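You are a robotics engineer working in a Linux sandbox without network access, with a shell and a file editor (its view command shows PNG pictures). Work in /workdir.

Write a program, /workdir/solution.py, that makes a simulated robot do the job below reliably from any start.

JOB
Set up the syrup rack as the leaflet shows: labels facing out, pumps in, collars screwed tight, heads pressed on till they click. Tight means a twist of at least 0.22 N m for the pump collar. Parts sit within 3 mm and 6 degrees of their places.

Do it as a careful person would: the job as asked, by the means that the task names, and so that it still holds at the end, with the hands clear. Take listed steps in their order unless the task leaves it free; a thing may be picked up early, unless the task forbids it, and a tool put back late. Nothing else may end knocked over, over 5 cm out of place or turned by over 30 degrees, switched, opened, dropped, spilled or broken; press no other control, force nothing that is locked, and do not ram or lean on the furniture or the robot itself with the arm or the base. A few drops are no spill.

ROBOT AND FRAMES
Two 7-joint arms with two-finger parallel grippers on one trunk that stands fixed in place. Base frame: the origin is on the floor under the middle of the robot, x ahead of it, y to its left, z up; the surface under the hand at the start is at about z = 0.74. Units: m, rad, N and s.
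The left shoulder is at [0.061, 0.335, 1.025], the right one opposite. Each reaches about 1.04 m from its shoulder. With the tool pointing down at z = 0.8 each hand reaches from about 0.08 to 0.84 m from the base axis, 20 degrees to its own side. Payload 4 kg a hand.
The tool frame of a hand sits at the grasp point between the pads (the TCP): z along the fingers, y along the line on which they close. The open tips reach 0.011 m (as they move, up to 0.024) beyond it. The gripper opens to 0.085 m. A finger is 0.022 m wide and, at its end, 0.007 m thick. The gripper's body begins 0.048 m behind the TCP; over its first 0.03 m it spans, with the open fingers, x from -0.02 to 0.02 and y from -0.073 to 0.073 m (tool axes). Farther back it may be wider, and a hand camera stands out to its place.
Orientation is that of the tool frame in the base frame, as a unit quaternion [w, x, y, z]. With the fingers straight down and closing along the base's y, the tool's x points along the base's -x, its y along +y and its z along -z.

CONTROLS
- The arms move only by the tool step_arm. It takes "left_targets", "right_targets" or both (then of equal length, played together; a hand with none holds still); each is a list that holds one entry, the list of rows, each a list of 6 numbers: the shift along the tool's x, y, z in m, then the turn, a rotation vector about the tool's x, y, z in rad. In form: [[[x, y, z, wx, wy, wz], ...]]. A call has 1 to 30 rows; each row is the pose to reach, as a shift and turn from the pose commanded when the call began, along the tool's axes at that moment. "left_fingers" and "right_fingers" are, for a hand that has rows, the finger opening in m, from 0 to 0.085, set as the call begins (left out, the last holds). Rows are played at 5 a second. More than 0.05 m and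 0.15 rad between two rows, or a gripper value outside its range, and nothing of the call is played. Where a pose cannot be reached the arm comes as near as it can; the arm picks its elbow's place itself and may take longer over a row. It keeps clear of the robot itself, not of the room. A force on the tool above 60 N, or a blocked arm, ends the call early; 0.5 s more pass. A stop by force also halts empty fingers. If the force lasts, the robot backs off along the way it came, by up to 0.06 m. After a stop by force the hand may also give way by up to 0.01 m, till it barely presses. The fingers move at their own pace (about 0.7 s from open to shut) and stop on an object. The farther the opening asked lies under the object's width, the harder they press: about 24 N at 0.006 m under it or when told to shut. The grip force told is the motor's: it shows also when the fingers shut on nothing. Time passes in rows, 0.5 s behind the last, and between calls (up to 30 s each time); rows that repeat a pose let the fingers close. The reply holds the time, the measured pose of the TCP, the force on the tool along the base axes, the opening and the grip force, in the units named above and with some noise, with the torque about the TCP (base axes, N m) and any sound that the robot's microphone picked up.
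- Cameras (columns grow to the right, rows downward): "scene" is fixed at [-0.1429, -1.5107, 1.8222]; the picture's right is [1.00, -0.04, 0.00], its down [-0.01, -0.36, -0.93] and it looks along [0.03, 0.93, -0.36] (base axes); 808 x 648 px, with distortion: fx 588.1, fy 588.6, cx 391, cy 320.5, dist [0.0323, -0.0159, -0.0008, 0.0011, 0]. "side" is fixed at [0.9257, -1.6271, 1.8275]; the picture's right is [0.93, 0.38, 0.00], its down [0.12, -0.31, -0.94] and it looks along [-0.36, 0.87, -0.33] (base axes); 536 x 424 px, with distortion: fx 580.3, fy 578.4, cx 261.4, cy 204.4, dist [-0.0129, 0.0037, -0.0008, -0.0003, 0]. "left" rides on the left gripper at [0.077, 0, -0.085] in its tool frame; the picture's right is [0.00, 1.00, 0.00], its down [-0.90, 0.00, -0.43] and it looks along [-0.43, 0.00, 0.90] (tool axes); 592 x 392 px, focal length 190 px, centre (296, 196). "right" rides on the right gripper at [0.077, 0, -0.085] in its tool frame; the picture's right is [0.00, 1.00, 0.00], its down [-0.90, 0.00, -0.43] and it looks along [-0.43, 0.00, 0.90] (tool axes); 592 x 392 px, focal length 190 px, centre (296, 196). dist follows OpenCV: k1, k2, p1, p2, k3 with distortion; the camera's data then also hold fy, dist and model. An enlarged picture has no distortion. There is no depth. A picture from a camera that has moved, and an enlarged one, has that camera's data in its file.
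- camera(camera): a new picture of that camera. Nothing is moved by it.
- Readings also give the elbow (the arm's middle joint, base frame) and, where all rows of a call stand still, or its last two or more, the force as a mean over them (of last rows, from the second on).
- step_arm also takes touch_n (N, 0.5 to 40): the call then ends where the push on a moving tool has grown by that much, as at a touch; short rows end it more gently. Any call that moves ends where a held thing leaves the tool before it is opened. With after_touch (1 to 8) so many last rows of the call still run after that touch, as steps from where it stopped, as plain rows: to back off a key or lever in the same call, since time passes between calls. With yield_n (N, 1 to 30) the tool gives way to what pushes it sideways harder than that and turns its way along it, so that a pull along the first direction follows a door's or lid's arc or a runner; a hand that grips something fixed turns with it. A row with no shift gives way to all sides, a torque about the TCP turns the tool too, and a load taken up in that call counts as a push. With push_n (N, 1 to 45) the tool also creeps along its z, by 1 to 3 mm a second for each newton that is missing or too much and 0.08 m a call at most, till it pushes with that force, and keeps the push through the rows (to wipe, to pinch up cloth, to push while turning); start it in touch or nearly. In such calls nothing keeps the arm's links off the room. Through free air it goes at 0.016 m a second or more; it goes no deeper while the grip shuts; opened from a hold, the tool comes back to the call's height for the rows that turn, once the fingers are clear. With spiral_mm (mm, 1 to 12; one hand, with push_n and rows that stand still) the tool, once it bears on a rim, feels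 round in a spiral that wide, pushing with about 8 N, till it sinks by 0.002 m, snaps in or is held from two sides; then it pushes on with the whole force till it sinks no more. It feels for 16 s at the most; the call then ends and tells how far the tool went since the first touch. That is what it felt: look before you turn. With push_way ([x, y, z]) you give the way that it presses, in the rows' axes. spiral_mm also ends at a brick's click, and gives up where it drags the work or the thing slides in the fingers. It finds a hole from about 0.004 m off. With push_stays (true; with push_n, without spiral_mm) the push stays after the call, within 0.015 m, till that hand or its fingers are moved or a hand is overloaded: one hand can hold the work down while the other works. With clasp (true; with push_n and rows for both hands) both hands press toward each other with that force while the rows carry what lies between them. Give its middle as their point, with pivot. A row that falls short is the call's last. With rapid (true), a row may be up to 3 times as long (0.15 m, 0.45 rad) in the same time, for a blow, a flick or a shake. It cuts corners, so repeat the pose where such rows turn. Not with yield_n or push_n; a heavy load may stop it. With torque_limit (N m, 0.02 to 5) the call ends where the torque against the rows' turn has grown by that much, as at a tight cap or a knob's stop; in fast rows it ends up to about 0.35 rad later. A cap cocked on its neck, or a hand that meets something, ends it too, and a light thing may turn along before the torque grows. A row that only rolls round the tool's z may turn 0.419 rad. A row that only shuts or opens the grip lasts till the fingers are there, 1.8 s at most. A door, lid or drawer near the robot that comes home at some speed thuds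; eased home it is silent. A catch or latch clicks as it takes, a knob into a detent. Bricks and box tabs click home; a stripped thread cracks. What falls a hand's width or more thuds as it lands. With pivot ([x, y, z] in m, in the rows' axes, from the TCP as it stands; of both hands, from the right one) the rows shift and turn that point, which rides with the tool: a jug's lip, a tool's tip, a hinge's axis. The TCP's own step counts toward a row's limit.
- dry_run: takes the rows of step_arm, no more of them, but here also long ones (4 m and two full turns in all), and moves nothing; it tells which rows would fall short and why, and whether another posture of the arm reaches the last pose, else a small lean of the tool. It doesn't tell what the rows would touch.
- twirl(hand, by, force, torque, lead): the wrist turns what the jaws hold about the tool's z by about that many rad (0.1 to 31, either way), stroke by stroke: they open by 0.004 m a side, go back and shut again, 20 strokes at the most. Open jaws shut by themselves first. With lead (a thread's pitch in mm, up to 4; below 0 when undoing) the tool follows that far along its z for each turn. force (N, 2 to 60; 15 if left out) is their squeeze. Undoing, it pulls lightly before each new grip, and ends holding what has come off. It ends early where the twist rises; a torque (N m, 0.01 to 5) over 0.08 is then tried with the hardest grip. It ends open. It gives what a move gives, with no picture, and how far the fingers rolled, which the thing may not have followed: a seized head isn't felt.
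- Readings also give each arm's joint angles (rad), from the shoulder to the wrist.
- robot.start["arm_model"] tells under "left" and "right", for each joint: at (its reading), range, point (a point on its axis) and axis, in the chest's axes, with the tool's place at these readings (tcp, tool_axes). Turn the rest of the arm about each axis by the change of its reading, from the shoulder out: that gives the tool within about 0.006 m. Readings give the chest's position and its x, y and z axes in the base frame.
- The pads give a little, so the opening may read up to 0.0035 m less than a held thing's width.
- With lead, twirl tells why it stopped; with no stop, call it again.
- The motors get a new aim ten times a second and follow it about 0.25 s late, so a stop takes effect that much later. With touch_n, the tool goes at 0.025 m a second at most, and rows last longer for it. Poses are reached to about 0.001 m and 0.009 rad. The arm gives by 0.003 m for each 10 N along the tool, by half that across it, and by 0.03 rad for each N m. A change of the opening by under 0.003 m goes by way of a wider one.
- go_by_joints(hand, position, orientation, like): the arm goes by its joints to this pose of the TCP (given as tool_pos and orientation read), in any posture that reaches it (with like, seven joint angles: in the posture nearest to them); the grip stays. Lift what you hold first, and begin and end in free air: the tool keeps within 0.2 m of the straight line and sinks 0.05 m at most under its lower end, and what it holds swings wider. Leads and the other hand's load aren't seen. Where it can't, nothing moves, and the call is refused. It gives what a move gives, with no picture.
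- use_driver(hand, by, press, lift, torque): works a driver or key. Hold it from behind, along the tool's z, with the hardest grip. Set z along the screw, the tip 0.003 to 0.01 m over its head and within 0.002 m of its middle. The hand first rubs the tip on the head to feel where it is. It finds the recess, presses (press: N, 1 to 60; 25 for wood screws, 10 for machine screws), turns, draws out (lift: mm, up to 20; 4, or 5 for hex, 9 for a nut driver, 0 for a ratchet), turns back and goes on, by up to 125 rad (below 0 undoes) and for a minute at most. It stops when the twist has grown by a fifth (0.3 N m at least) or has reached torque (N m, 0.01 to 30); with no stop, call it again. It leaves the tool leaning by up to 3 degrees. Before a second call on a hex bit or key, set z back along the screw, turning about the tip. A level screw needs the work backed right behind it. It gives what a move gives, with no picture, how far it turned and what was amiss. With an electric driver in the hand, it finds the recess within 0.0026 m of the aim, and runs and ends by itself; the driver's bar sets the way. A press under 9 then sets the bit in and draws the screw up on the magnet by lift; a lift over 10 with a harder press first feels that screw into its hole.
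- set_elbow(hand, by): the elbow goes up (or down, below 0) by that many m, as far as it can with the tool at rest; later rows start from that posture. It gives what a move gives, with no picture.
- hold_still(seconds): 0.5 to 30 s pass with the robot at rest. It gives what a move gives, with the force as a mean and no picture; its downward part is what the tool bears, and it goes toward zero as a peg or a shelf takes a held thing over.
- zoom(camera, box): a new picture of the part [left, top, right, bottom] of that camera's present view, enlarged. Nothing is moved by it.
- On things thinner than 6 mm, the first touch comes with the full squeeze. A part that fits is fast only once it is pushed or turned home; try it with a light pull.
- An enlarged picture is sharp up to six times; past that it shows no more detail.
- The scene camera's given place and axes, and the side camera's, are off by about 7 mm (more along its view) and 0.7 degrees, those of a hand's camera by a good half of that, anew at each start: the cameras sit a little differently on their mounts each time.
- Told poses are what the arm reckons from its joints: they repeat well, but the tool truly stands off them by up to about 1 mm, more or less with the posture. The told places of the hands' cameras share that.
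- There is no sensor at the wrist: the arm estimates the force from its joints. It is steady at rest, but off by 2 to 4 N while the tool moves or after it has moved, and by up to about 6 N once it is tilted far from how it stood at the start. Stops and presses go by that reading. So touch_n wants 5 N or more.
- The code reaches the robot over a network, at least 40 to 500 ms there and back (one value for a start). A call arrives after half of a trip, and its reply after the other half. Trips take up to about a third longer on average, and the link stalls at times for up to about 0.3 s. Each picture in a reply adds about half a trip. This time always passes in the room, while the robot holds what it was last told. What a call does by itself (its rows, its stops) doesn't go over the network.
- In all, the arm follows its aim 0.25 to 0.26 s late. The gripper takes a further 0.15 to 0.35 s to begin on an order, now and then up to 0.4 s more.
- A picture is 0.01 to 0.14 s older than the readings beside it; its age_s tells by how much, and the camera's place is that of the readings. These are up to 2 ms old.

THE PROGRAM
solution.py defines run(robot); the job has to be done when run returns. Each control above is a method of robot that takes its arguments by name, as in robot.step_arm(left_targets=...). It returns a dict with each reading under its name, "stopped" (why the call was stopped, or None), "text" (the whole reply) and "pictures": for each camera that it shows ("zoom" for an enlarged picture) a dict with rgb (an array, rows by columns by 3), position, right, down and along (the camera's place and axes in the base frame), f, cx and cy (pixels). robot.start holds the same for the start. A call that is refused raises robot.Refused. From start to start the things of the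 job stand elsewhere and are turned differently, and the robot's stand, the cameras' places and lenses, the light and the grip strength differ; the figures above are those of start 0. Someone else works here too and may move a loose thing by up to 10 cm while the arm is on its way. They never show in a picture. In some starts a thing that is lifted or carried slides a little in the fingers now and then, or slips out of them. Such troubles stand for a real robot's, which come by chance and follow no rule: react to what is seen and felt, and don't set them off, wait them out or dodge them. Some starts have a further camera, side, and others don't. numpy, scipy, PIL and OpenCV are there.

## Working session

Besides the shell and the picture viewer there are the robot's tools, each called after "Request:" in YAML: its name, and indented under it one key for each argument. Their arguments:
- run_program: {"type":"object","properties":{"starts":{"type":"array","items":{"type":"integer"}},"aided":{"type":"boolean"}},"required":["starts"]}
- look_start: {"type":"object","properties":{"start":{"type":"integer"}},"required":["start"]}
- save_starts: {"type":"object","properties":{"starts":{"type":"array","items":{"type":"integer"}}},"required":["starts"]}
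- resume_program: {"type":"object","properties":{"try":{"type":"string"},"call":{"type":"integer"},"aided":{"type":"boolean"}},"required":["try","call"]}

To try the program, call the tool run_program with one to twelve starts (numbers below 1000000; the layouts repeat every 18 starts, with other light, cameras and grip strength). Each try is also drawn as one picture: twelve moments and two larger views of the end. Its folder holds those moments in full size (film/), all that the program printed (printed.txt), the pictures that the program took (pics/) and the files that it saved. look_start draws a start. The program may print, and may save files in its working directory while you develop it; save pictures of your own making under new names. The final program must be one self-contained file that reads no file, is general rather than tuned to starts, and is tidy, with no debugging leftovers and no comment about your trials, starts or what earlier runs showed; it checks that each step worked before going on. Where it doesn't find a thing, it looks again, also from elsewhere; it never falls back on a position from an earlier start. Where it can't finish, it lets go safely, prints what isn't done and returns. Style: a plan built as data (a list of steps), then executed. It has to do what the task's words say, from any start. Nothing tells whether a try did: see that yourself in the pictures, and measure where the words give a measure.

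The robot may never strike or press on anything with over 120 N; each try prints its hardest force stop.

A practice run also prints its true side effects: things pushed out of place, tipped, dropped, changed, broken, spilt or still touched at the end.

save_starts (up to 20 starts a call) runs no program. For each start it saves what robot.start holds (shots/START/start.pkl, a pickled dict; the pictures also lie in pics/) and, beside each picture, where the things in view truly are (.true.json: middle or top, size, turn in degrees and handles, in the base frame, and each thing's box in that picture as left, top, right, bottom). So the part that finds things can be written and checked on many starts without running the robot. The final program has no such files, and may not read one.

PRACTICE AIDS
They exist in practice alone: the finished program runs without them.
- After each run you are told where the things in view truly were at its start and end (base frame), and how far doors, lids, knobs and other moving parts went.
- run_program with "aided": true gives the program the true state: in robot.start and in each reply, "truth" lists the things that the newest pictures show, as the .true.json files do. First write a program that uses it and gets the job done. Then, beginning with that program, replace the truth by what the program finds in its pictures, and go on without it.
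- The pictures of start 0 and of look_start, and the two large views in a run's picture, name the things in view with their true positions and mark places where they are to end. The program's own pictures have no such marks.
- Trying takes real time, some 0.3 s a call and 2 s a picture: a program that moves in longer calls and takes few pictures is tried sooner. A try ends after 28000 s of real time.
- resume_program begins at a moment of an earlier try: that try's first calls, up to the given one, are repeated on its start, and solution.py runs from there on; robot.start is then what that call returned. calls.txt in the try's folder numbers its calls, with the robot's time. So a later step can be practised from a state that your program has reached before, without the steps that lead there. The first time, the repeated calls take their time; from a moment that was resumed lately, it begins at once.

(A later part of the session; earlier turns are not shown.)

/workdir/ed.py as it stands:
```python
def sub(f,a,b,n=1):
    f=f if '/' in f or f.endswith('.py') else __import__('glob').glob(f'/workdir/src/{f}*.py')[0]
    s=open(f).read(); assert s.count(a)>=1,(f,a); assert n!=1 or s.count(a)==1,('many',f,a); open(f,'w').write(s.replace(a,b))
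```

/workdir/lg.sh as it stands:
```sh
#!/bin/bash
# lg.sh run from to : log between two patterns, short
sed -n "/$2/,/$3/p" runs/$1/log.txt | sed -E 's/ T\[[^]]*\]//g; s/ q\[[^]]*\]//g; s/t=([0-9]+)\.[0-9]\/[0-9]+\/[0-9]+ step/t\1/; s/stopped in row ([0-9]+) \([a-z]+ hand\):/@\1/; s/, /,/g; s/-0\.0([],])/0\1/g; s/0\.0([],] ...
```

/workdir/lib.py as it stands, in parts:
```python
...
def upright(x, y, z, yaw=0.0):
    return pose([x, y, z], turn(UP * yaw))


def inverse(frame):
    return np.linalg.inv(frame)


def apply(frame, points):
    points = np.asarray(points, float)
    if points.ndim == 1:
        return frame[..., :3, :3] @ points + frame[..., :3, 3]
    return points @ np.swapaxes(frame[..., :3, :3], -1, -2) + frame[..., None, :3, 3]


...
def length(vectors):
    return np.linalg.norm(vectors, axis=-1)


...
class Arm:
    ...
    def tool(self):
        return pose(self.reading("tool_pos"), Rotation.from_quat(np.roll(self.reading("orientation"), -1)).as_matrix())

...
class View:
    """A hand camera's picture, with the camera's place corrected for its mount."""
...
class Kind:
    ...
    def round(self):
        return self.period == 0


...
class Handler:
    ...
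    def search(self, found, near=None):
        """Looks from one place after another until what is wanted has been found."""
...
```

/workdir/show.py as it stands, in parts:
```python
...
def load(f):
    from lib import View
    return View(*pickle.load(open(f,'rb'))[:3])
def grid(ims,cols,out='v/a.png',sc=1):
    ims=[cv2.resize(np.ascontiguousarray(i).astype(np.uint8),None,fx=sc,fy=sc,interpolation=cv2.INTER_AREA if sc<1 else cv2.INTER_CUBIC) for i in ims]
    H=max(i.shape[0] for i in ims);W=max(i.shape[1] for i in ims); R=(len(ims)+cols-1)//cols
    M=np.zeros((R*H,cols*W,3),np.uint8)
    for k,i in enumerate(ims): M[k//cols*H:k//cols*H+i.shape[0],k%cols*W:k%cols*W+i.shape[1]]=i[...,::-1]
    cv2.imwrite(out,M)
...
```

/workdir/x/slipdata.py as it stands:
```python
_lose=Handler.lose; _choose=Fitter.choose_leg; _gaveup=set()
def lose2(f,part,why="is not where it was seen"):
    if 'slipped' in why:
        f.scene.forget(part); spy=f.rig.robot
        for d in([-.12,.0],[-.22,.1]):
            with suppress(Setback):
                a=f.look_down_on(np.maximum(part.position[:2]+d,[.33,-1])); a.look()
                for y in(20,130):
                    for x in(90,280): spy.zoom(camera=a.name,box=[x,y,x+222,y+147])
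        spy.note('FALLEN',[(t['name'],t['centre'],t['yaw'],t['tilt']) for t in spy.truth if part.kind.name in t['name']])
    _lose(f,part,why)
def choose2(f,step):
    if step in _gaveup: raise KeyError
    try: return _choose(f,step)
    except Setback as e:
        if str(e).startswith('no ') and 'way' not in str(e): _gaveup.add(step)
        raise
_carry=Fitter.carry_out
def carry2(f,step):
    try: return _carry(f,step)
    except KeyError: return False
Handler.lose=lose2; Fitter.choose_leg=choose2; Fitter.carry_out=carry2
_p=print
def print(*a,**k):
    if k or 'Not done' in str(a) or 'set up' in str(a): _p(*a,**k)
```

View /workdir/v/a.png

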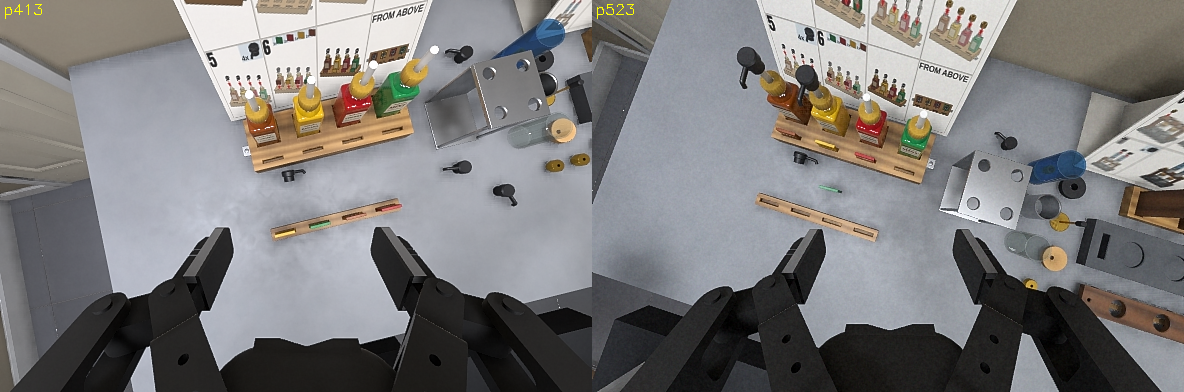

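Request:
run_program:
  starts: [3,4,5,6,7,10,11,12,13,14,15,16]
  aided: true

```text
start 3: the program ran to its end; ended at 891 s after 591 calls; force stops 0; side effects: none; picture: runs/017_start3/film.png
truly, at the start (base frame, m): caramel bottle middle [0.598, 0.271, 0.806], turned -148.0 degrees; pump stem middle [0.66, -0.215, 0.83], turned -90.0 degrees; caramel tag middle [0.535, 0.041, 0.763], turned -90.0 degrees; banana bottle middle [0.954, 0.352, 0.806], turned -61.0 degrees; pump stem middle [0.66, -0.275, 0.83], turned -90.0 degrees; banana tag middle [0.535, 0.197, 0.763], turned -90.0 degrees; cherry bottle middle [0.717, 0.461, 0.806], turned 126.0 degrees; pump stem middle [0.73, -0.215, 0.83], turned -90.0 degrees; cherry tag middle [0.535, -0.037, 0.763], turned -90.0 degrees; mint bottle middle [0.649, 0.162, 0.806], turned -111.0 degrees; pump stem middle [0.73, -0.275, 0.83], turned -90.0 degrees; mint tag middle [0.535, 0.119, 0.763], turned -90.0 degrees; pump collar middle [0.747, 0.307, 0.749], turned 130.0 degrees; pump head middle [0.566, -0.284, 0.752], turned 81.0 degrees; pump collar middle [0.586, 0.384, 0.749], turned 126.0 degrees; pump head middle [0.445, 0.002, 0.752], turned 176.0 degrees
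truly, at the end (base frame, m): caramel bottle middle [0.758, 0.185, 0.812], turned -91.0 degrees; pump stem middle [0.758, 0.185, 0.841], turned -95.0 degrees; caramel tag middle [0.698, 0.185, 0.781], turned -90.0 degrees; banana bottle middle [0.758, 0.095, 0.812], turned -90.0 degrees; pump stem middle [0.757, 0.005, 0.841], turned -94.0 degrees; banana tag middle [0.698, 0.095, 0.781], turned -90.0 degrees; cherry bottle middle [0.758, 0.005, 0.812], turned -90.0 degrees; pump stem middle [0.758, 0.095, 0.841], turned -88.0 degrees; cherry tag middle [0.698, 0.005, 0.781], turned -90.0 degrees; mint bottle middle [0.758, -0.085, 0.812], turned -92.0 degrees; pump stem middle [0.758, -0.084, 0.841], turned -92.0 degrees; mint tag middle [0.698, -0.085, 0.781], turned -90.0 degrees; pump collar middle [0.758, 0.185, 0.875], turned 106.0 degrees; pump head middle [0.743, 0.005, 0.925], turned -90.0 degrees; pump collar middle [0.758, 0.005, 0.875], turned 103.0 degrees; pump head middle [0.743, 0.096, 0.925], turned -90.0 degrees
Not done: head of the mint syrup

start 4: the program ran to its end; ended at 1312 s after 690 calls; force stops 0; side effects: none; picture: runs/017_start4/film.png
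truly, at the start (base frame, m): caramel bottle middle [0.726, 0.345, 0.806], turned 62.0 degrees; pump stem middle [0.66, -0.265, 0.83], turned -90.0 degrees; caramel tag middle [0.535, -0.009, 0.763], turned -90.0 degrees; banana bottle middle [0.818, 0.261, 0.806], turned -85.0 degrees; pump stem middle [0.66, -0.325, 0.83], turned -90.0 degrees; banana tag middle [0.535, 0.147, 0.763], turned -90.0 degrees; cherry bottle middle [0.496, 0.314, 0.806], turned 156.0 degrees; pump stem middle [0.73, -0.265, 0.83], turned -90.0 degrees; cherry tag middle [0.535, -0.087, 0.763], turned -90.0 degrees; mint bottle middle [0.466, 0.226, 0.806], turned 102.0 degrees; pump stem middle [0.73, -0.325, 0.83], turned -90.0 degrees; mint tag middle [0.535, 0.069, 0.763], turned -90.0 degrees; pump collar middle [0.605, 0.003, 0.749], turned 0.0 degrees; pump head middle [0.626, -0.138, 0.752], turned 78.0 degrees; pump collar middle [0.475, -0.052, 0.749], turned -165.0 degrees; pump head middle [0.582, -0.208, 0.752], turned -76.0 degrees
truly, at the end (base frame, m): caramel bottle middle [0.67, 0.372, 0.765], turned 48.0 degrees; pump stem middle [0.664, -0.255, 0.752], turned -78.0 degrees; caramel tag middle [0.698, 0.136, 0.781], turned -90.0 degrees; banana bottle middle [0.758, 0.045, 0.812], turned -91.0 degrees; pump stem middle [0.758, 0.046, 0.841], turned -83.0 degrees; banana tag middle [0.535, 0.147, 0.763], turned -90.0 degrees; cherry bottle middle [0.758, -0.044, 0.812], turned -90.0 degrees; pump stem middle [0.814, -0.144, 0.75], turned 176.0 degrees; cherry tag middle [0.698, -0.045, 0.781], turned -90.0 degrees; mint bottle middle [0.459, 0.234, 0.807], turned 101.0 degrees; pump stem middle [0.673, -0.354, 0.75], turned -92.0 degrees; mint tag middle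 [0.698, -0.135, 0.781], turned -90.0 degrees; pump collar middle [0.605, 0.003, 0.749], turned 0.0 degrees; pump head middle [0.626, -0.138, 0.752], turned 78.0 degrees; pump collar middle [0.475, -0.052, 0.749], turned -165.0 degrees; pump head middle [0.743, 0.046, 0.925], turned -90.0 degrees
Not done: bottle of the caramel syrup, bottle of the mint syrup, stem of the caramel syrup, stem of the cherry syrup, stem of the mint syrup, collar of the caramel syrup, collar of the cherry syrup, collar of the mint syrup, head of the caramel syrup, head of the cherry syrup, head of the mint syrup, tag of the banana syrup

start 5: the program ran to its end; ended at 1032 s after 601 calls; force stops 0; side effects: none; picture: runs/017_start5/film.png
truly, at the start (base frame, m): caramel bottle middle [0.683, 0.403, 0.806], turned 43.0 degrees; pump stem middle [0.61, -0.215, 0.83], turned -90.0 degrees; caramel tag middle [0.485, 0.041, 0.763], turned -90.0 degrees; banana bottle middle [0.462, 0.46, 0.806], turned -47.0 degrees; pump stem middle [0.61, -0.275, 0.83], turned -90.0 degrees; banana tag middle [0.485, 0.197, 0.763], turned -90.0 degrees; cherry bottle middle [0.508, 0.36, 0.806], turned 27.0 degrees; pump stem middle [0.68, -0.215, 0.83], turned -90.0 degrees; cherry tag middle [0.485, -0.037, 0.763], turned -90.0 degrees; mint bottle middle [0.754, 0.314, 0.806], turned -25.0 degrees; pump stem middle [0.68, -0.275, 0.83], turned -90.0 degrees; mint tag middle [0.485, 0.119, 0.763], turned -90.0 degrees; pump collar middle [0.409, 0.187, 0.749], turned 81.0 degrees; pump head middle [0.564, 0.025, 0.752], turned 178.0 degrees; pump collar middle [0.537, 0.12, 0.749], turned -157.0 degrees; pump head middle [0.427, 0.117, 0.752], turned -7.0 degrees
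truly, at the end (base frame, m): caramel bottle middle [0.708, 0.185, 0.812], turned -90.0 degrees; pump stem middle [0.61, -0.214, 0.83], turned -89.0 degrees; caramel tag middle [0.648, 0.185, 0.781], turned -90.0 degrees; banana bottle middle [0.708, 0.095, 0.813], turned -90.0 degrees; pump stem middle [0.611, -0.275, 0.83], turned -92.0 degrees; banana tag middle [0.648, 0.095, 0.781], turned -90.0 degrees; cherry bottle middle [0.708, 0.005, 0.813], turned -89.0 degrees; pump stem middle [0.679, -0.215, 0.83], turned -95.0 degrees; cherry tag middle [0.658, 0.011, 0.777], turned -97.0 degrees; mint bottle middle [0.708, -0.085, 0.813], turned -90.0 degrees; pump stem middle [0.708, 0.185, 0.841], turned -98.0 degrees; mint tag middle [0.648, -0.085, 0.781], turned -90.0 degrees; pump collar middle [0.409, 0.187, 0.749], turned 81.0 degrees; pump head middle [0.564, 0.025, 0.752], turned 178.0 degrees; pump collar middle [0.537, 0.12, 0.749], turned -157.0 degrees; pump head middle [0.427, 0.117, 0.752], turned -7.0 degrees
Not done: stem of the banana syrup, stem of the cherry syrup, stem of the mint syrup, collar of the banana syrup, collar of the cherry syrup, collar of the mint syrup, head of the banana syrup, head of the cherry syrup, head of the mint syrup, tag of the cherry syrup

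start 6: the program ran to its end; ended at 1067 s after 701 calls; force stops 0; side effects: none; picture: runs/017_start6/film.png
truly, at the start (base frame, m): caramel bottle middle [0.585, 0.41, 0.806], turned -175.0 degrees; pump stem middle [0.66, -0.115, 0.83], turned -90.0 degrees; caramel tag middle [0.535, 0.141, 0.763], turned -90.0 degrees; banana bottle middle [0.701, 0.455, 0.806], turned -53.0 degrees; pump stem middle [0.66, -0.175, 0.83], turned -90.0 degrees; banana tag middle [0.535, 0.297, 0.763], turned -90.0 degrees; cherry bottle middle [0.423, 0.257, 0.806], turned 88.0 degrees; pump stem middle [0.73, -0.115, 0.83], turned -90.0 degrees; cherry tag middle [0.535, 0.063, 0.763], turned -90.0 degrees; mint bottle middle [0.821, 0.52, 0.806], turned 110.0 degrees; pump stem middle [0.73, -0.175, 0.83], turned -90.0 degrees; mint tag middle [0.535, 0.219, 0.763], turned -90.0 degrees; pump collar middle [0.791, 0.397, 0.749], turned -134.0 degrees; pump head middle [0.578, -0.039, 0.752], turned 58.0 degrees; pump collar middle [0.49, -0.047, 0.749], turned -39.0 degrees; pump head middle [0.878, -0.146, 0.752], turned 51.0 degrees
truly, at the end (base frame, m): caramel bottle middle [0.758, 0.285, 0.812], turned -90.0 degrees; pump stem middle [0.759, 0.284, 0.841], turned -67.0 degrees; caramel tag middle [0.698, 0.285, 0.781], turned -90.0 degrees; banana bottle middle [0.729, 0.549, 0.765], turned 6.0 degrees; pump stem middle [0.682, -0.186, 0.752], turned -108.0 degrees; banana tag middle [0.698, 0.195, 0.781], turned -90.0 degrees; cherry bottle middle [0.758, 0.105, 0.812], turned -89.0 degrees; pump stem middle [0.73, -0.115, 0.83], turned -77.0 degrees; cherry tag middle [0.698, 0.105, 0.781], turned -90.0 degrees; mint bottle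 middle [0.758, 0.016, 0.813], turned -89.0 degrees; pump stem middle [0.745, -0.397, 0.75], turned -33.0 degrees; mint tag middle [0.58, 0.194, 0.759], turned -90.0 degrees; pump collar middle [0.791, 0.397, 0.749], turned -134.0 degrees; pump head middle [0.578, -0.039, 0.752], turned 58.0 degrees; pump collar middle [0.49, -0.047, 0.749], turned -39.0 degrees; pump head middle [0.878, -0.146, 0.752], turned 51.0 degrees
Not done: bottle of the banana syrup, stem of the caramel syrup, stem of the banana syrup, stem of the cherry syrup, stem of the mint syrup, collar of the caramel syrup, collar of the banana syrup, collar of the cherry syrup, collar of the mint syrup, head of the caramel syrup, head of the banana syrup, head of the cherry syrup, head of the mint syrup, tag of the mint syrup

start 7: the program ran to its end; ended at 1276 s after 777 calls; force stops 0; side effects: none; picture: runs/017_start7/film.png
truly, at the start (base frame, m): caramel bottle middle [0.404, 0.102, 0.806], turned -109.0 degrees; pump stem middle [0.66, -0.265, 0.83], turned -90.0 degrees; caramel tag middle [0.535, -0.009, 0.763], turned -90.0 degrees; banana bottle middle [0.548, 0.329, 0.806], turned 104.0 degrees; pump stem middle [0.66, -0.325, 0.83], turned -90.0 degrees; banana tag middle [0.535, 0.147, 0.763], turned -90.0 degrees; cherry bottle middle [0.61, 0.089, 0.806], turned -55.0 degrees; pump stem middle [0.73, -0.265, 0.83], turned -90.0 degrees; cherry tag middle [0.535, -0.087, 0.763], turned -90.0 degrees; mint bottle middle [0.657, 0.249, 0.806], turned 141.0 degrees; pump stem middle [0.73, -0.325, 0.83], turned -90.0 degrees; mint tag middle [0.535, 0.069, 0.763], turned -90.0 degrees; pump collar middle [0.824, 0.375, 0.749], turned -60.0 degrees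; pump head middle [0.608, -0.014, 0.752], turned 57.0 degrees; pump collar middle [0.424, -0.083, 0.749], turned 99.0 degrees; pump head middle [0.39, -0.255, 0.752], turned 152.0 degrees
truly, at the end (base frame, m): caramel bottle middle [0.758, 0.135, 0.812], turned -90.0 degrees; pump stem middle [0.758, -0.135, 0.841], turned -97.0 degrees; caramel tag middle [0.698, 0.135, 0.781], turned -90.0 degrees; banana bottle middle [0.514, 0.413, 0.807], turned 111.0 degrees; pump stem middle [0.66, -0.325, 0.83], turned -90.0 degrees; banana tag middle [0.698, 0.045, 0.781], turned -90.0 degrees; cherry bottle middle [0.758, -0.045, 0.812], turned -91.0 degrees; pump stem middle [0.757, -0.045, 0.841], turned -97.0 degrees; cherry tag middle [0.698, -0.045, 0.781], turned -90.0 degrees; mint bottle middle [0.758, -0.135, 0.812], turned -91.0 degrees; pump stem middle [0.759, 0.135, 0.841], turned -90.0 degrees; mint tag middle [0.698, -0.135, 0.781], turned -90.0 degrees; pump collar middle [0.758, 0.135, 0.875], turned -77.0 degrees; pump head middle [0.744, -0.135, 0.925], turned -90.0 degrees; pump collar middle [0.424, -0.083, 0.749], turned 99.0 degrees; pump head middle [0.743, -0.044, 0.925], turned -91.0 degrees
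Not done: bottle of the banana syrup, stem of the banana syrup, collar of the banana syrup, head of the banana syrup

start 10: the program ran to its end; ended at 1138 s after 654 calls; force stops 0; side effects: none; picture: runs/017_start10/film.png
truly, at the start (base frame, m): caramel bottle middle [0.587, 0.297, 0.806], turned 177.0 degrees; pump stem middle [0.61, -0.265, 0.83], turned -90.0 degrees; caramel tag middle [0.485, -0.009, 0.763], turned -90.0 degrees; banana bottle middle [0.689, 0.295, 0.806], turned 33.0 degrees; pump stem middle [0.61, -0.325, 0.83], turned -90.0 degrees; banana tag middle [0.485, 0.147, 0.763], turned -90.0 degrees; cherry bottle middle [0.591, 0.421, 0.806], turned -48.0 degrees; pump stem middle [0.68, -0.265, 0.83], turned -90.0 degrees; cherry tag middle [0.485, -0.087, 0.763], turned -90.0 degrees; mint bottle middle [0.435, 0.225, 0.806], turned -126.0 degrees; pump stem middle [0.68, -0.325, 0.83], turned -90.0 degrees; mint tag middle [0.485, 0.069, 0.763], turned -90.0 degrees; pump collar middle [0.773, 0.411, 0.749], turned -165.0 degrees; pump head middle [0.379, -0.1, 0.752], turned 118.0 degrees; pump collar middle [0.365, 0.133, 0.749], turned -163.0 degrees; pump head middle [0.46, -0.333, 0.752], turned 60.0 degrees
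truly, at the end (base frame, m): caramel bottle middle [0.708, 0.136, 0.812], turned -90.0 degrees; pump stem middle [0.707, 0.136, 0.841], turned -91.0 degrees; caramel tag middle [0.648, 0.135, 0.781], turned -90.0 degrees; banana bottle middle [0.708, 0.045, 0.812], turned -91.0 degrees; pump stem middle [0.708, -0.045, 0.841], turned -94.0 degrees; banana tag middle [0.648, 0.045, 0.781], turned -90.0 degrees; cherry bottle middle [0.709, -0.045, 0.812], turned -90.0 degrees; pump stem middle [0.708, 0.045, 0.841], turned -96.0 degrees; cherry tag middle [0.648, -0.045, 0.781], turned -90.0 degrees; mint bottle middle [0.708, -0.135, 0.812], turned -91.0 degrees; pump stem middle [0.708, -0.136, 0.841], turned -95.0 degrees; mint tag middle [0.648, -0.135, 0.781], turned -90.0 degrees; pump collar middle [0.708, 0.136, 0.875], turned 179.0 degrees; pump head middle [0.694, 0.045, 0.925], turned -90.0 degrees; pump collar middle [0.708, -0.135, 0.875], turned 101.0 degrees; pump head middle [0.694, -0.136, 0.925], turned -90.0 degrees
The rack is set up.

start 11: the program ran to its end; ended at 1359 s after 805 calls; force stops 0; side effects: none; picture: runs/017_start11/film.png
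truly, at the start (base frame, m): caramel bottle middle [0.59, 0.319, 0.806], turned -48.0 degrees; pump stem middle [0.61, -0.165, 0.83], turned -90.0 degrees; caramel tag middle [0.485, 0.091, 0.763], turned -90.0 degrees; banana bottle middle [0.6, 0.528, 0.806], turned 35.0 degrees; pump stem middle [0.61, -0.225, 0.83], turned -90.0 degrees; banana tag middle [0.485, 0.247, 0.763], turned -90.0 degrees; cherry bottle middle [0.714, 0.421, 0.806], turned -15.0 degrees; pump stem middle [0.68, -0.165, 0.83], turned -90.0 degrees; cherry tag middle [0.485, 0.013, 0.763], turned -90.0 degrees; mint bottle middle [0.602, 0.414, 0.806], turned -109.0 degrees; pump stem middle [0.68, -0.225, 0.83], turned -90.0 degrees; mint tag middle [0.485, 0.169, 0.763], turned -90.0 degrees; pump collar middle [0.38, 0.23, 0.749], turned -89.0 degrees; pump head middle [0.394, 0.144, 0.752], turned 93.0 degrees; pump collar middle [0.557, 0.037, 0.749], turned -169.0 degrees; pump head middle [0.377, -0.036, 0.752], turned 23.0 degrees
truly, at the end (base frame, m): caramel bottle middle [0.708, 0.236, 0.812], turned -91.0 degrees; pump stem middle [0.707, 0.146, 0.841], turned -83.0 degrees; caramel tag middle [0.648, 0.235, 0.781], turned -90.0 degrees; banana bottle middle [0.708, 0.145, 0.812], turned -91.0 degrees; pump stem middle [0.708, -0.034, 0.841], turned -103.0 degrees; banana tag middle [0.648, 0.146, 0.781], turned -90.0 degrees; cherry bottle middle [0.708, 0.055, 0.812], turned -91.0 degrees; pump stem middle [0.707, 0.236, 0.841], turned -91.0 degrees; cherry tag middle [0.648, 0.056, 0.781], turned -90.0 degrees; mint bottle middle [0.708, -0.035, 0.812], turned -91.0 degrees; pump stem middle [0.707, 0.056, 0.841], turned -93.0 degrees; mint tag middle [0.648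, -0.035, 0.781], turned -90.0 degrees; pump collar middle [0.708, -0.035, 0.875], turned -119.0 degrees; pump head middle [0.694, -0.034, 0.925], turned -90.0 degrees; pump collar middle [0.708, 0.145, 0.875], turned 174.0 degrees; pump head middle [0.693, 0.056, 0.925], turned -90.0 degrees
The rack is set up.

start 12: the program ran to its end; ended at 1557 s after 800 calls; force stops 0; side effects: none; picture: runs/017_start12/film.png
truly, at the start (base frame, m): caramel bottle middle [0.537, 0.279, 0.806], turned 66.0 degrees; pump stem middle [0.61, -0.215, 0.83], turned -90.0 degrees; caramel tag middle [0.485, 0.041, 0.763], turned -90.0 degrees; banana bottle middle [0.703, 0.329, 0.806], turned -137.0 degrees; pump stem middle [0.61, -0.275, 0.83], turned -90.0 degrees; banana tag middle [0.485, 0.197, 0.763], turned -90.0 degrees; cherry bottle middle [0.486, 0.401, 0.806], turned -153.0 degrees; pump stem middle [0.68, -0.215, 0.83], turned -90.0 degrees; cherry tag middle [0.485, -0.037, 0.763], turned -90.0 degrees; mint bottle middle [0.717, 0.465, 0.806], turned -150.0 degrees; pump stem middle [0.68, -0.275, 0.83], turned -90.0 degrees; mint tag middle [0.485, 0.119, 0.763], turned -90.0 degrees; pump collar middle [0.33, 0.233, 0.749], turned -4.0 degrees; pump head middle [0.429, -0.147, 0.752], turned -60.0 degrees; pump collar middle [0.555, -0.131, 0.749], turned 70.0 degrees; pump head middle [0.525, -0.263, 0.752], turned -116.0 degrees
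truly, at the end (base frame, m): caramel bottle middle [0.708, 0.185, 0.812], turned -90.0 degrees; pump stem middle [0.708, 0.186, 0.841], turned -82.0 degrees; caramel tag middle [0.648, 0.185, 0.781], turned -90.0 degrees; banana bottle middle [0.708, 0.095, 0.812], turned -91.0 degrees; pump stem middle [0.708, 0.006, 0.841], turned -91.0 degrees; banana tag middle [0.648, 0.095, 0.781], turned -90.0 degrees; cherry bottle middle [0.708, 0.006, 0.812], turned -90.0 degrees; pump stem middle [0.707, 0.095, 0.841], turned -83.0 degrees; cherry tag middle [0.648, 0.005, 0.781], turned -90.0 degrees; mint bottle middle [0.708, -0.084, 0.812], turned -90.0 degrees; pump stem middle [0.534, -0.078, 0.75], turned -155.0 degrees; mint tag middle [0.648, -0.085, 0.781], turned -90.0 degrees; pump collar middle [0.708, -0.084, 0.875], turned -30.0 degrees; pump head middle [0.693, 0.095, 0.925], turned -90.0 degrees; pump collar middle [0.708, 0.185, 0.875], turned 54.0 degrees; pump head middle [0.693, 0.186, 0.925], turned -90.0 degrees
The rack is set up.

start 13: the program ran to its end; ended at 1065 s after 821 calls; force stops 0; side effects: none; picture: runs/017_start13/film.png
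truly, at the start (base frame, m): caramel bottle middle [0.514, 0.304, 0.806], turned 74.0 degrees; pump stem middle [0.66, -0.265, 0.83], turned -90.0 degrees; caramel tag middle [0.535, -0.009, 0.763], turned -90.0 degrees; banana bottle middle [0.709, 0.329, 0.806], turned 70.0 degrees; pump stem middle [0.66, -0.325, 0.83], turned -90.0 degrees; banana tag middle [0.535, 0.147, 0.763], turned -90.0 degrees; cherry bottle middle [0.522, 0.433, 0.806], turned 154.0 degrees; pump stem middle [0.73, -0.265, 0.83], turned -90.0 degrees; cherry tag middle [0.535, -0.087, 0.763], turned -90.0 degrees; mint bottle middle [0.611, 0.234, 0.806], turned 81.0 degrees; pump stem middle [0.73, -0.325, 0.83], turned -90.0 degrees; mint tag middle [0.535, 0.069, 0.763], turned -90.0 degrees; pump collar middle [0.619, 0.056, 0.749], turned 167.0 degrees; pump head middle [0.609, -0.03, 0.752], turned 21.0 degrees; pump collar middle [0.842, 0.266, 0.749], turned -40.0 degrees; pump head middle [0.452, -0.075, 0.752], turned -23.0 degrees
truly, at the end (base frame, m): caramel bottle middle [0.537, 0.354, 0.807], turned 57.0 degrees; pump stem middle [0.757, 0.046, 0.841], turned -83.0 degrees; caramel tag middle [0.698, 0.135, 0.781], turned -90.0 degrees; banana bottle middle [0.758, 0.045, 0.812], turned -91.0 degrees; pump stem middle [0.66, -0.325, 0.83], turned -90.0 degrees; banana tag middle [0.698, 0.046, 0.781], turned -90.0 degrees; cherry bottle middle [0.522, 0.433, 0.806], turned 154.0 degrees; pump stem middle [0.758, -0.134, 0.841], turned -92.0 degrees; cherry tag middle [0.698, -0.045, 0.781], turned -90.0 degrees; mint bottle middle [0.758, -0.134, 0.812], turned -90.0 degrees; pump stem middle [0.73, -0.325, 0.83], turned -90.0 degrees; mint tag middle [0.698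, -0.134, 0.781], turned -90.0 degrees; pump collar middle [0.619, 0.056, 0.749], turned 167.0 degrees; pump head middle [0.609, -0.03, 0.752], turned 21.0 degrees; pump collar middle [0.758, 0.045, 0.875], turned -58.0 degrees; pump head middle [0.744, -0.134, 0.925], turned -90.0 degrees
Not done: bottle of the caramel syrup, bottle of the cherry syrup, stem of the caramel syrup, stem of the cherry syrup, collar of the caramel syrup, collar of the cherry syrup, head of the caramel syrup, head of the cherry syrup

start 14: the program ran to its end; ended at 961 s after 589 calls; force stops 1, the hardest at 60 N; side effects: none; picture: runs/017_start14/film.png
truly, at the start (base frame, m): caramel bottle middle [0.636, 0.383, 0.806], turned -128.0 degrees; pump stem middle [0.66, -0.215, 0.83], turned -90.0 degrees; caramel tag middle [0.535, 0.041, 0.763], turned -90.0 degrees; banana bottle middle [0.598, 0.199, 0.806], turned 121.0 degrees; pump stem middle [0.66, -0.275, 0.83], turned -90.0 degrees; banana tag middle [0.535, 0.197, 0.763], turned -90.0 degrees; cherry bottle middle [0.769, 0.542, 0.806], turned -120.0 degrees; pump stem middle [0.73, -0.215, 0.83], turned -90.0 degrees; cherry tag middle [0.535, -0.037, 0.763], turned -90.0 degrees; mint bottle middle [0.629, 0.108, 0.806], turned -42.0 degrees; pump stem middle [0.73, -0.275, 0.83], turned -90.0 degrees; mint tag middle [0.535, 0.119, 0.763], turned -90.0 degrees; pump collar middle [0.878, 0.33, 0.749], turned -160.0 degrees; pump head middle [0.6, -0.251, 0.752], turned -4.0 degrees; pump collar middle [0.429, 0.1, 0.749], turned 105.0 degrees; pump head middle [0.611, 0.013, 0.752], turned -121.0 degrees
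truly, at the end (base frame, m): 
Not done: bottle of the mint syrup, stem of the mint syrup, collar of the mint syrup, head of the mint syrup, tag of the mint syrup

start 15: the program ran to its end; ended at 1298 s after 771 calls; force stops 0; side effects: none; picture: runs/017_start15/film.png
truly, at the start (base frame, m): caramel bottle middle [0.674, 0.333, 0.806], turned 87.0 degrees; pump stem middle [0.61, -0.215, 0.83], turned -90.0 degrees; caramel tag middle [0.485, 0.041, 0.763], turned -90.0 degrees; banana bottle middle [0.58, 0.376, 0.806], turned -29.0 degrees; pump stem middle [0.61, -0.275, 0.83], turned -90.0 degrees; banana tag middle [0.485, 0.197, 0.763], turned -90.0 degrees; cherry bottle middle [0.578, 0.473, 0.806], turned 2.0 degrees; pump stem middle [0.68, -0.215, 0.83], turned -90.0 degrees; cherry tag middle [0.485, -0.037, 0.763], turned -90.0 degrees; mint bottle middle [0.461, 0.458, 0.806], turned -78.0 degrees; pump stem middle [0.68, -0.275, 0.83], turned -90.0 degrees; mint tag middle [0.485, 0.119, 0.763], turned -90.0 degrees; pump collar middle [0.56, 0.166, 0.749], turned 79.0 degrees; pump head middle [0.554, -0.168, 0.752], turned 158.0 degrees; pump collar middle [0.353, 0.205, 0.749], turned 95.0 degrees; pump head middle [0.484, -0.143, 0.752], turned 150.0 degrees
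truly, at the end (base frame, m): caramel bottle middle [0.708, 0.185, 0.812], turned -91.0 degrees; pump stem middle [0.707, 0.185, 0.841], turned -92.0 degrees; caramel tag middle [0.648, 0.186, 0.781], turned -90.0 degrees; banana bottle middle [0.708, 0.095, 0.812], turned -91.0 degrees; pump stem middle [0.708, 0.006, 0.841], turned -95.0 degrees; banana tag middle [0.648, 0.095, 0.781], turned -90.0 degrees; cherry bottle middle [0.708, 0.005, 0.812], turned -90.0 degrees; pump stem middle [0.708, 0.095, 0.841], turned -81.0 degrees; cherry tag middle [0.648, 0.005, 0.781], turned -90.0 degrees; mint bottle middle [0.708, -0.085, 0.812], turned -91.0 degrees; pump stem middle [0.709, -0.085, 0.841], turned -89.0 degrees; mint tag middle [0.648, -0.085, 0.781], turned -91.0 degrees; pump collar middle [0.708, 0.095, 0.875], turned 92.0 degrees; pump head middle [0.694, 0.006, 0.926], turned -89.0 degrees; pump collar middle [0.708, -0.085, 0.875], turned 70.0 degrees; pump head middle [0.693, 0.185, 0.925], turned -90.0 degrees
Not done: stem of the banana syrup

start 16: the program ran to its end; ended at 1107 s after 656 calls; force stops 0; side effects: none; picture: runs/017_start16/film.png
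truly, at the start (base frame, m): caramel bottle middle [0.456, 0.118, 0.806], turned 114.0 degrees; pump stem middle [0.66, -0.265, 0.83], turned -90.0 degrees; caramel tag middle [0.535, -0.009, 0.763], turned -90.0 degrees; banana bottle middle [0.44, 0.225, 0.806], turned 49.0 degrees; pump stem middle [0.66, -0.325, 0.83], turned -90.0 degrees; banana tag middle [0.535, 0.147, 0.763], turned -90.0 degrees; cherry bottle middle [0.675, 0.35, 0.806], turned 36.0 degrees; pump stem middle [0.73, -0.265, 0.83], turned -90.0 degrees; cherry tag middle [0.535, -0.087, 0.763], turned -90.0 degrees; mint bottle middle [0.846, 0.47, 0.806], turned -80.0 degrees; pump stem middle [0.73, -0.325, 0.83], turned -90.0 degrees; mint tag middle [0.535, 0.069, 0.763], turned -90.0 degrees; pump collar middle [0.701, 0.269, 0.749], turned -24.0 degrees; pump head middle [0.592, 0.217, 0.752], turned 11.0 degrees; pump collar middle [0.616, -0.044, 0.749], turned 128.0 degrees; pump head middle [0.464, -0.165, 0.752], turned 20.0 degrees
truly, at the end (base frame, m): caramel bottle middle [0.758, 0.135, 0.812], turned -90.0 degrees; pump stem middle [0.758, 0.135, 0.841], turned -86.0 degrees; caramel tag middle [0.698, 0.135, 0.781], turned -90.0 degrees; banana bottle middle [0.758, 0.045, 0.812], turned -91.0 degrees; pump stem middle [0.758, 0.046, 0.841], turned -98.0 degrees; banana tag middle [0.698, 0.045, 0.781], turned -90.0 degrees; cherry bottle middle [0.759, -0.045, 0.813], turned -90.0 degrees; pump stem middle [0.965, -0.302, 0.75], turned -120.0 degrees; cherry tag middle [0.698, -0.045, 0.781], turned -90.0 degrees; mint bottle middle [0.759, -0.134, 0.813], turned -90.0 degrees; pump stem middle [0.788, -0.403, 0.779], turned -90.0 degrees; mint tag middle [0.698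, -0.135, 0.781], turned -90.0 degrees; pump collar middle [0.758, 0.135, 0.875], turned -40.0 degrees; pump head middle [0.744, 0.046, 0.926], turned -90.0 degrees; pump collar middle [0.758, 0.045, 0.875], turned 89.0 degrees; pump head middle [0.464, -0.165, 0.752], turned 20.0 degrees
Not done: stem of the cherry syrup, stem of the mint syrup, collar of the cherry syrup, collar of the mint syrup, head of the cherry syrup, head of the mint syrup
```

```bash
cd /workdir; cat > summ.py <<'EOF'
import sys,re
for d in sys.argv[1:]:
    out=[];step='';prev=''
    for l in open(d+'/log.txt'):
        if l[0]!=' ': n=l.split()[0]
        if l.startswith('    STEP'): step=l.split()[1]
        if 'SETBACK' in l:
            m=re.sub(r'the |stopped in row \d+ ','',l.strip()[8:])[:44].replace('is not where it was seen','gone').replace('slipped out of fingers','SLIP').replace('does not sit in its place','unseated').replace('does not go in','noin')
            if out and out[-1][0]==step and out[-1][2]==m: out[-1][3]+=1
            else: out.append([step,n,m,1])
    print(d.split('/')[-1],'; '.join(f"s{a}@{b} {c}"+(f' x{k}' if k>1 else '') for a,b,c,k in out))
EOF
python3 summ.py runs/016_start8 runs/017_*; grep -h -B0 "left the tool" runs/017_*/log.txt | wc -l; for d in runs/017_*; do grep "left the tool" $d/log.txt | sed -E "s/ t=[^ ]* step//; s/ F\[.*stopped in row/ row/; s/\(.*//; s/^/${d#*start} /"; done
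```

```text
016_start8 s5@171 stem unseated x2; s6@192 stem unseated; s7@211 stem unseated x3
017_start10 s1@112 bottle noin x2
017_start11 s4@145 stem noin x2; s5@246 stem noin x3
017_start12 s8@217 collar gone; s11@595 collar does not come tight; s11@601 (right hand): held thing left tool; commande; s11@636 collar unseated; s15@733 head unseated
017_start13 s0@88 bottle noin; s0@99 bottle gone; s0@123 no free way for left hand; s0@123 bottle SLIP; s0@166 bottle noin; s0@175 bottle gone; s0@215 bottle noin; s0@226 bottle gone x2; s1@284 bottle noin; s1@291 something is under bottle; s1@333 bottle noin; s2@377 bottle gone x8; s3@513 left hand out of reach, approached as far as; s3@523 something is under bottle; s11@656 collar SLIP
017_start14 s3@96 bottle gone; s3@119 bottle SLIP; s3@148 no bottle is to be seen; s5@195 stem noin; s5@203 something is under stem x3; s12@423 (left hand): force on tool passed its limit ; s12@425 head gone; s13@445 head gone; s18@529 tag unseated; s19@544 (right hand): arm was blocked (hand on somet; s19@556 tag was not gripped; s19@588 no tag is to be seen
017_start15 s0@102 bottle noin; s0@111 bottle gone; s0@150 bottle noin; s5@260 stem unseated x8; s17@706 tag noin
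017_start16 s1@81 bottle noin; s1@89 something is under bottle x3; s1@141 bottle noin; s5@260 stem noin; s5@268 something is under stem x3; s5@315 stem noin; s5@321 something is under stem x3; s6@378 no stem is to be seen; s7@404 no stem is to be seen; s12@551 head SLIP
017_start3 s5@172 stem unseated x6; s6@206 stem unseated x2; s15@532 no hand can get at head
017_start4 s0@56 bottle SLIP; s0@95 no bottle is to be seen; s3@149 left hand out of reach, approached as far as; s3@158 something is under bottle; s3@166 bottle gone x7; s5@299 stem noin; s5@307 something is under stem x3; s5@352 stem noin; s5@360 something is under stem x3; s5@408 stem noin; s5@414 something is under stem; s5@451 stem noin; s6@505 stem noin; s6@513 something is under stem x3; s6@559 no stem is to be seen; s17@656 no hand can get at tag
017_start5 s@59 no free way for left hand; s4@171 stem noin; s4@177 something is under stem x3; s4@225 stem noin; s4@232 something is under stem x3; s4@281 stem noin; s4@289 something is under stem x3; s5@362 no free way for left hand; s5@372 no stem is to be seen; s6@391 no free way for left hand; s6@401 no stem is to be seen; s7@414 no free way for left hand; s7@426 no stem is to be seen; s18@561 tag SLIP; s18@574 no free way for left hand; s18@586 no tag is to be seen
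017_start6 s1@69 bottle SLIP; s1@91 no free way for left hand; s1@98 no bottle is to be seen; s4@195 stem noin x2; s4@244 something is under stem x3; s4@294 stem noin x4; s4@451 stem SLIP; s4@486 stem noin; s6@498 stem was not gripped; s6@533 stem noin; s6@540 something is under stem x3; s6@575 no free way for left hand; s6@584 no stem is to be seen; s7@597 no free way for left hand; s7@609 no stem is to be seen; s19@675 tag SLIP; s19@688 no free way for left hand; s19@700 no tag is to be seen
017_start7 s1@109 bottle noin; s1@117 something is under bottle x3; s1@177 bottle noin; s1@190 bottle gone; s1@233 bottle noin; s1@244 bottle gone; s1@288 bottle noin; s1@299 bottle gone; s1@344 bottle noin; s7@450 stem unseated x6
16
12 601 R=17 | [0.6959,-0.0778,0.9117] row 17 
12     SETBACK stopped in row 17 
13 116 L=30 | [0.5423,0.3007,1.0402] row 9 
13 643 R=3 | [0.6175,0.1488,0.7993] row 3 
16 538 L=12 | [0.6768,0.0432,0.9083] row 9 
4 44 L=27 | [0.738,0.245,0.921] row 14 
6 57 L=17 | [0.7123,0.3664,1.0414] row 8 
6 438 L=7 | [0.7497,0.2862,1.0248] row 7 
6 662 R=10 | [0.6594,0.0255,0.8455] row 9 
```

```bash
cd /workdir && cat > slides.py <<'EOF'
import re,pickle,sys,numpy as np,lib as l
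for run in sys.argv[1:]:
  last=None;out=[];seq=[];n=0
  for line in open(f'{run}/log.txt'):
    if ' zoom ' in line: last=int(line.split()[0])
    if 'LEG' in line: seq=[]; name=line.split()[1].split('.')[-1]; st=0; lean=line.split()[6]
    if 'remeasure' in line and seq==[] and 'LEG' not in line and 'name' in dir(): tr0=pickle.load(open(f'{run}/p{last:03d}.pkl','rb'))[3]
    if 'fingers=0.0 ' in line: grip=np.array(eval(re.search(r'\| (\[.*?\])',line)[1])); F=re.search(r'g0\.\d+/(\d+)',line); F=F and F[1]
    if 'measure_load' in line and len(seq)<2:
        p,m,g,tr=pickle.load(open(f'{run}/p{last:03d}.pkl','rb')); v=l.View(p,m,g); k=name
        t=min((t for t in tr if k in t['name']),key=lambda t:l.length(t['centre']-v.tool[:3,3]),default=None)
        if t and l.length(t['centre']-v.tool[:3,3])<(.095 if k in('bottle','stem') else .04):
            H=l.upright(*v.tool[:3,3],np.arctan2(v.tool[1,0],v.tool[0,0])); rel=l.apply(l.inverse(H),t['centre'])*1e3
            if not seq:
                t0=min((t for t in tr0 if k in t['name']),key=lambda t:l.length(t['centre']-grip)); base=(t0['centre']-grip)@H[:3,:3]*1e3; n+=1
            else: base=seq[0]
            seq.append(rel)
            if abs(rel-base).max()>2.6 or t['tilt']>1: out.append(f"{k[:3]}{lean}{'ab'[len(seq)-1]}@{last}({','.join('%d'%x for x in (rel-base).round())})t{t['tilt']}")
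        else: seq=[0,0]
  print(run[14:],n,'F',F,*out)
EOF
python3 slides.py runs/016_* runs/017_*
```

```text
1 15 F 26 bot30b@64(0,1,-4)t1 bot30b@84(2,0,-4)t1
2 17 F 29 tag48b@552(2,0,2)t7 tag48b@579(-4,1,-1)t8
8 16 F 36 bot30b@119(3,-1,0)t2 col38b@363(0,1,0)t2
10 18 F 22 bot30b@69(2,-1,0)t3 bot30b@86(8,1,0)t8 bot30b@130(9,2,0)t9 bot30b@171(6,0,0)t5
11 21 F 24 bot30b@66(5,2,-1)t5
12 16 F 37 bot24b@64(3,0,1)t1
13 17 F 26 bot24b@65(12,2,2)t12 bot30b@142(11,1,1)t10 bot30b@194(11,1,1)t11 bot30b@260(12,2,2)t12 bot30b@307(10,3,1)t10 bot30b@349(10,1,0)t9 bot30b@510(10,0,0)t10 bot36b@538(10,1,1)t11
14 14 F 23 bot30b@65(8,-3,1)t10 tag48b@521(-7,0,3)t42 tag43b@542(-9,1,7)t62
15 19 F 28 bot24b@78(14,1,2)t14 bot30b@129(18,1,2)t17 bot30b@168(11,1,1)t10
16 17 F 27 bot24b@40(12,2,1)t11 bot30b@56(9,0,0)t10 bot30b@117(10,0,0)t10 bot30b@157(10,0,1)t11 bot30b@185(2,0,-2)t3 tag48b@597(0,0,-4)t1
3 18 F 40 hea30b@492(0,2,2)t3
4 14 F 32 bot36b@137(24,2,7)t27
5 12 F 19 bot30b@72(12,-1,1)t12 bot30b@110(9,0,0)t9 ste42b@257(2,3,-1)t1 ste42b@316(6,1,0)t4 tag43a@541(6,-1,1)t18 tag43b@543(1,0,0)t18
6 18 F 44 bot24b@107(3,-1,1)t3 ste36a@459(1,1,-8)t1 ste36b@461(0,2,-4)t1 ste42b@509(-5,0,-1)t4
7 19 F 33 bot30b@83(15,-3,1)t16 bot30b@153(11,-4,0)t13 bot30b@209(15,-4,1)t16 bot30b@263(13,-4,0)t16 bot30b@318(16,-4,1)t17
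```

```bash
cd /workdir && ./lg.sh 017_start11 "STEP 4" "SETBACK" 170 | head -22;  ./lg.sh 017_start16 "STEP 5" "SETBACK" 170 | sed -n '2,17p'; ./lg.sh 017_start5 "STEP 4" "SETBACK" 170 | sed -n '2,17p'; ./lg.sh 017_start3 "STEP 5" "SETBACK" 170 | tail -3
```

```text
    STEP 4 stem of the caramel syrup call 112
    LEG stem l cost 0.9 lean 36 take -30 put -10 
113 t146 L=9 Lfingers=0.026 | [0.6716,-0.1605,0.9439] F[-2.0,-2.6,0.9] g0.0257/0.0
    remeasure True stem 0.80 [0.5,-0.5,0,0,0,0]
115 t148 touch_n=12 L=3 | [0.6714,-0.1612,0.9101] F[-2.6,-1.3,-0.4] g0.0257/0.0
116 t150 L=1 Lfingers=0.0 | [0.6717,-0.161,0.9104] F[-2.6,-1.6,-0.4] g0.012/25.0
117 t152 L=9 | [0.6717,-0.1611,1.0438] F[-2.9,-1.9,-1.2] g0.012/25.1
    measure_load True stem 1.00 [0.1,-0.5,0.6,0,0,0]
119 t156 L=15 | [0.6529,0.2442,1.0494] F[-1.6,-1.2,-0.6] g0.012/24.3
    measure_load True stem 0.97 [0.1,-0.1,1.7,0,-0.3,0]
    remeasure True bottle 0.98 [-0.2,-0.2,0,0,0,0.2]
122 t158 L=4 | [0.6976,0.2365,1.0421] F[-3.0,-2.0,-1.6] g0.012/24.7
123 t159 L=2 | [0.698,0.236,1.0433] F[-2.1,-2.7,-1.1] g0.012/24.4
124 t160 L=2 | [0.6968,0.2365,1.0423] F[-2.5,-2.5,-0.6] g0.012/25.2
125 t166 touch_n=8 L=19 | [0.6976,0.2365,0.9217] F[-1.0,-1.8,0.6] g0.012/24.8 @19 TOUCH
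126 t167 touch_n=8 L=2 | [0.6979,0.2364,0.9216] F[-1.3,-1.4,0.3] g0.012/24.1 @2 TOUCH
127 t170 L=7 | [0.6965,0.2367,1.0471] F[-1.2,-3.7,-2.4] g0.012/25.1
128 t171 L=3 | [0.6424,0.2459,1.0464] F[-1.3,-3.0,-0.2] g0.012/24.9
    measure_load True stem 1.00 [0,0,0.2,0,0,0]
    remeasure True bottle 0.98 [0.7,-0.6,0,0,0,-0.4]
131 t173 L=5 | [0.6983,0.2352,1.0429] F[-1.8,-2.1,-0.4] g0.012/24.7
132 t174 L=2 | [0.6975,0.2365,1.0425] F[-2.0,-2.6,-0.8] g0.012/24.5
    LEG stem r cost 0.9 lean 42 take 30 put 30 
226 t356 L=14 | [0.3596,0.5698,1.0988] F[0,-0.3,1.7] g0.0257/0.2
227 t360 R=12 Rfingers=0.026 | [0.7206,-0.3282,0.9433] F[-1.9,0.4,-2.3] g0.0257/0.0
    remeasure True stem 0.91 [0.4,-0.4,0,0,0,0]
229 t362 touch_n=12 R=3 | [0.7227,-0.3302,0.9094] F[-1.4,-1.3,-1.3] g0.0257/0.1
230 t364 R=1 Rfingers=0.0 | [0.7226,-0.3302,0.9094] F[-1.4,-1.3,-1.4] g0.0119/28.2
231 t366 R=9 | [0.7222,-0.3299,1.0428] F[0.4,-1.1,-2.0] g0.0119/28.0
    measure_load True stem 1.00 [0.9,-0.6,1.4,0,-0.1,0]
233 t370 R=15 | [0.7103,0.0186,1.0455] F[-1.3,-1.5,-1.6] g0.0119/28.2
    measure_load True stem 0.72 [2.4,-0.7,-0.2,-0.7,-1.5,0] stem 0.78 [2.6,-2.1,4.1,-2.0,-1.9,0] stem 0.79 [-1.9,0.2,0.2,0,0.1,0]
    remeasure True bottle 0.97 [0.3,0.4,0,0,0,-0.9]
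236 t374 R=4 | [0.7496,0.0415,1.04] F[-0.1,-1.1,-2.4] g0.0119/28.6
237 t375 R=2 | [0.7506,0.041,1.0395] F[-0.7,-0.9,-0.4] g0.0119/27.7
238 t376 R=2 | [0.7511,0.0422,1.0363] F[-1.2,-1.1,-1.9] g0.0119/27.4
239 t382 touch_n=8 R=19 | [0.7516,0.0417,0.9217] F[-0.3,-1.4,0.6] g0.0119/27.7 @19 TOUCH
240 t383 touch_n=8 R=2 | [0.7513,0.0417,0.9216] F[0,-1.1,-0.6] g0.0119/28.3 @2 TOUCH
    LEG stem l cost 0.8 lean 42 take -40 put -40 
143 t204 L=6 Lfingers=0.026 | [0.6717,-0.2095,0.945] F[-1.7,-0.8,0] g0.026/0.0
    remeasure True stem 0.89 [2.4,1.9,0,0,0,0]
145 t206 touch_n=12 L=3 | [0.6743,-0.2082,0.9086] F[-0.7,-1.0,0.4] g0.026/0.0
146 t208 L=1 Lfingers=0.0 | [0.6743,-0.2083,0.9091] F[-0.4,-0.8,0.7] g0.012/19.5
147 t210 L=9 | [0.6751,-0.2085,1.0418] F[-0.5,0.3,0.6] g0.012/19.9
    measure_load True stem 0.94 [-0.7,0.5,2.2,-0.4,-0.2,0]
149 t214 L=15 | [0.6664,0.2205,1.045] F[0,-1.0,-1.8] g0.012/19.9
    measure_load True stem 0.89 [0,0.1,0,0.1,0.2,0]
    remeasure True bottle 1.00 [-0.1,-0.2,0,0,0,-1.9]
152 t216 L=4 | [0.7016,0.1909,1.0422] F[-1.2,-0.5,0.2] g0.012/20.0
153 t217 L=2 | [0.7013,0.1906,1.0418] F[-0.9,0.5,-1.1] g0.012/19.5
154 t224 touch_n=8 L=19 | [0.7017,0.1912,0.9202] F[-0.9,-0.2,0.2] g0.012/20.4 @19 TOUCH
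155 t225 touch_n=8 L=2 | [0.7021,0.1911,0.9202] F[-0.2,0,-0.7] g0.012/19.8 @2 TOUCH
156 t227 L=7 | [0.7021,0.1897,1.0453] F[-0.5,0.8,0.5] g0.012/19.8
157 t228 L=3 | [0.66,0.2258,1.0457] F[-1.3,-1.7,-0.5] g0.012/19.7
171 t212 L=3 | [0.7503,0.0968,0.9556] F[-0.5,-1.1,0.9] g0.0264/0.0
    remeasure False stem 0.37 [0.4,-0.2,0,0,0,0] stem 0.37 [0,0,0,0,0,0]
    SETBACK the stem does not sit in its place
```

```bash
cd /workdir && cat > sh2.py <<'EOF'
import sys,pickle,cv2,show
ims=[]
for a in sys.argv[3:]:
    if ':' in a: d,a=a.split(':'); r,s=d.split('_')
    im=pickle.load(open(f'runs/{int(r):03d}_start{s}/p{int(a):03d}.pkl','rb'))[0]['rgb'].copy(); cv2.putText(im,s+':'+a,(3,20),0,0.7,(255,255,0),2); ims.append(im)
show.grid(ims,int(sys.argv[1]),sc=float(sys.argv[2]))
EOF
for s in 13 4 7 15 14; do grep -B3 "bottle is not where" runs/017_start$s/log.txt | grep -E "zoom|False" | awk '{printf "%s ", ($2=="zoom")? "\n'$s':"$1 : $1" "$4" "$5$6$7}' | tail -n +2 | head -3; done; grep -B2 "stem does not sit" runs/017_start15/log.txt | head -2| cut -c1-60
```

```text
13:99 remeasure 0.21 [-1.7,-3.2,0.0, 
13:175 remeasure 0.35 [-0.5,4.4,-0.0, 
13:226 remeasure 0.31 [3.5,-0.8,-0.0, 
4:166 remeasure 0.49 [-3.3,3.9,0.0, 
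4:182 
4:198 
7:190 remeasure 0.15 [2.1,-2.1,-0.0, 
7:244 remeasure 0.22 [-1.6,3.3,-0.0, 
7:299 remeasure 0.14 [1.0,-1.0,-0.0, 15:111 remeasure 0.17 [-5.0,-1.8,0.0, 14:96 remeasure 0.18 [2.5,1.2,-0.0, 260 zoom left 3.0
    remeasure False stem 0.32 [0.4, 1.3, 0.0, -0.0, -0.0, 0.
```

```bash
cd /workdir && ./lg.sh 017_start13 "STEP 2" "SETBACK" 100 | tail -5; ./lg.sh 017_start4 "^17[0-9] " "SETBACK" 100 | tail -4; python3 sh2.py 3 0.7 17_3:172 17_16:234 17_15:260 17_7:83 17_4:166 182 17_13:377 17_14:96 17_10:69
```

```text
374 t435 L=5 | [0.4827,0.6155,0.9589] F[2.0,1.0,0.5] g0.042/0.1
    read_label True bottle 0.81 [-0.3,0,0,0,0,-1.3]
376 t437 L=3 | [0.4932,0.6748,0.9586] F[1.5,-0.2,0.1] g0.042/0.0
    read_label True bottle 0.81 [0.4,0,0,0,0,-2.2]
    SETBACK the bottle is not where it was seen
    read_label True bottle 0.90 [0.2,0.2,0,0,0,1.0]
181 t314 L=3 | [0.5228,0.2772,0.9594] F[-1.3,0.2,-1.1] g0.0853/0.0
    read_label True bottle 0.97 [-0.1,0.1,0,0,0,0.2]
    SETBACK the bottle is not where it was seen
```

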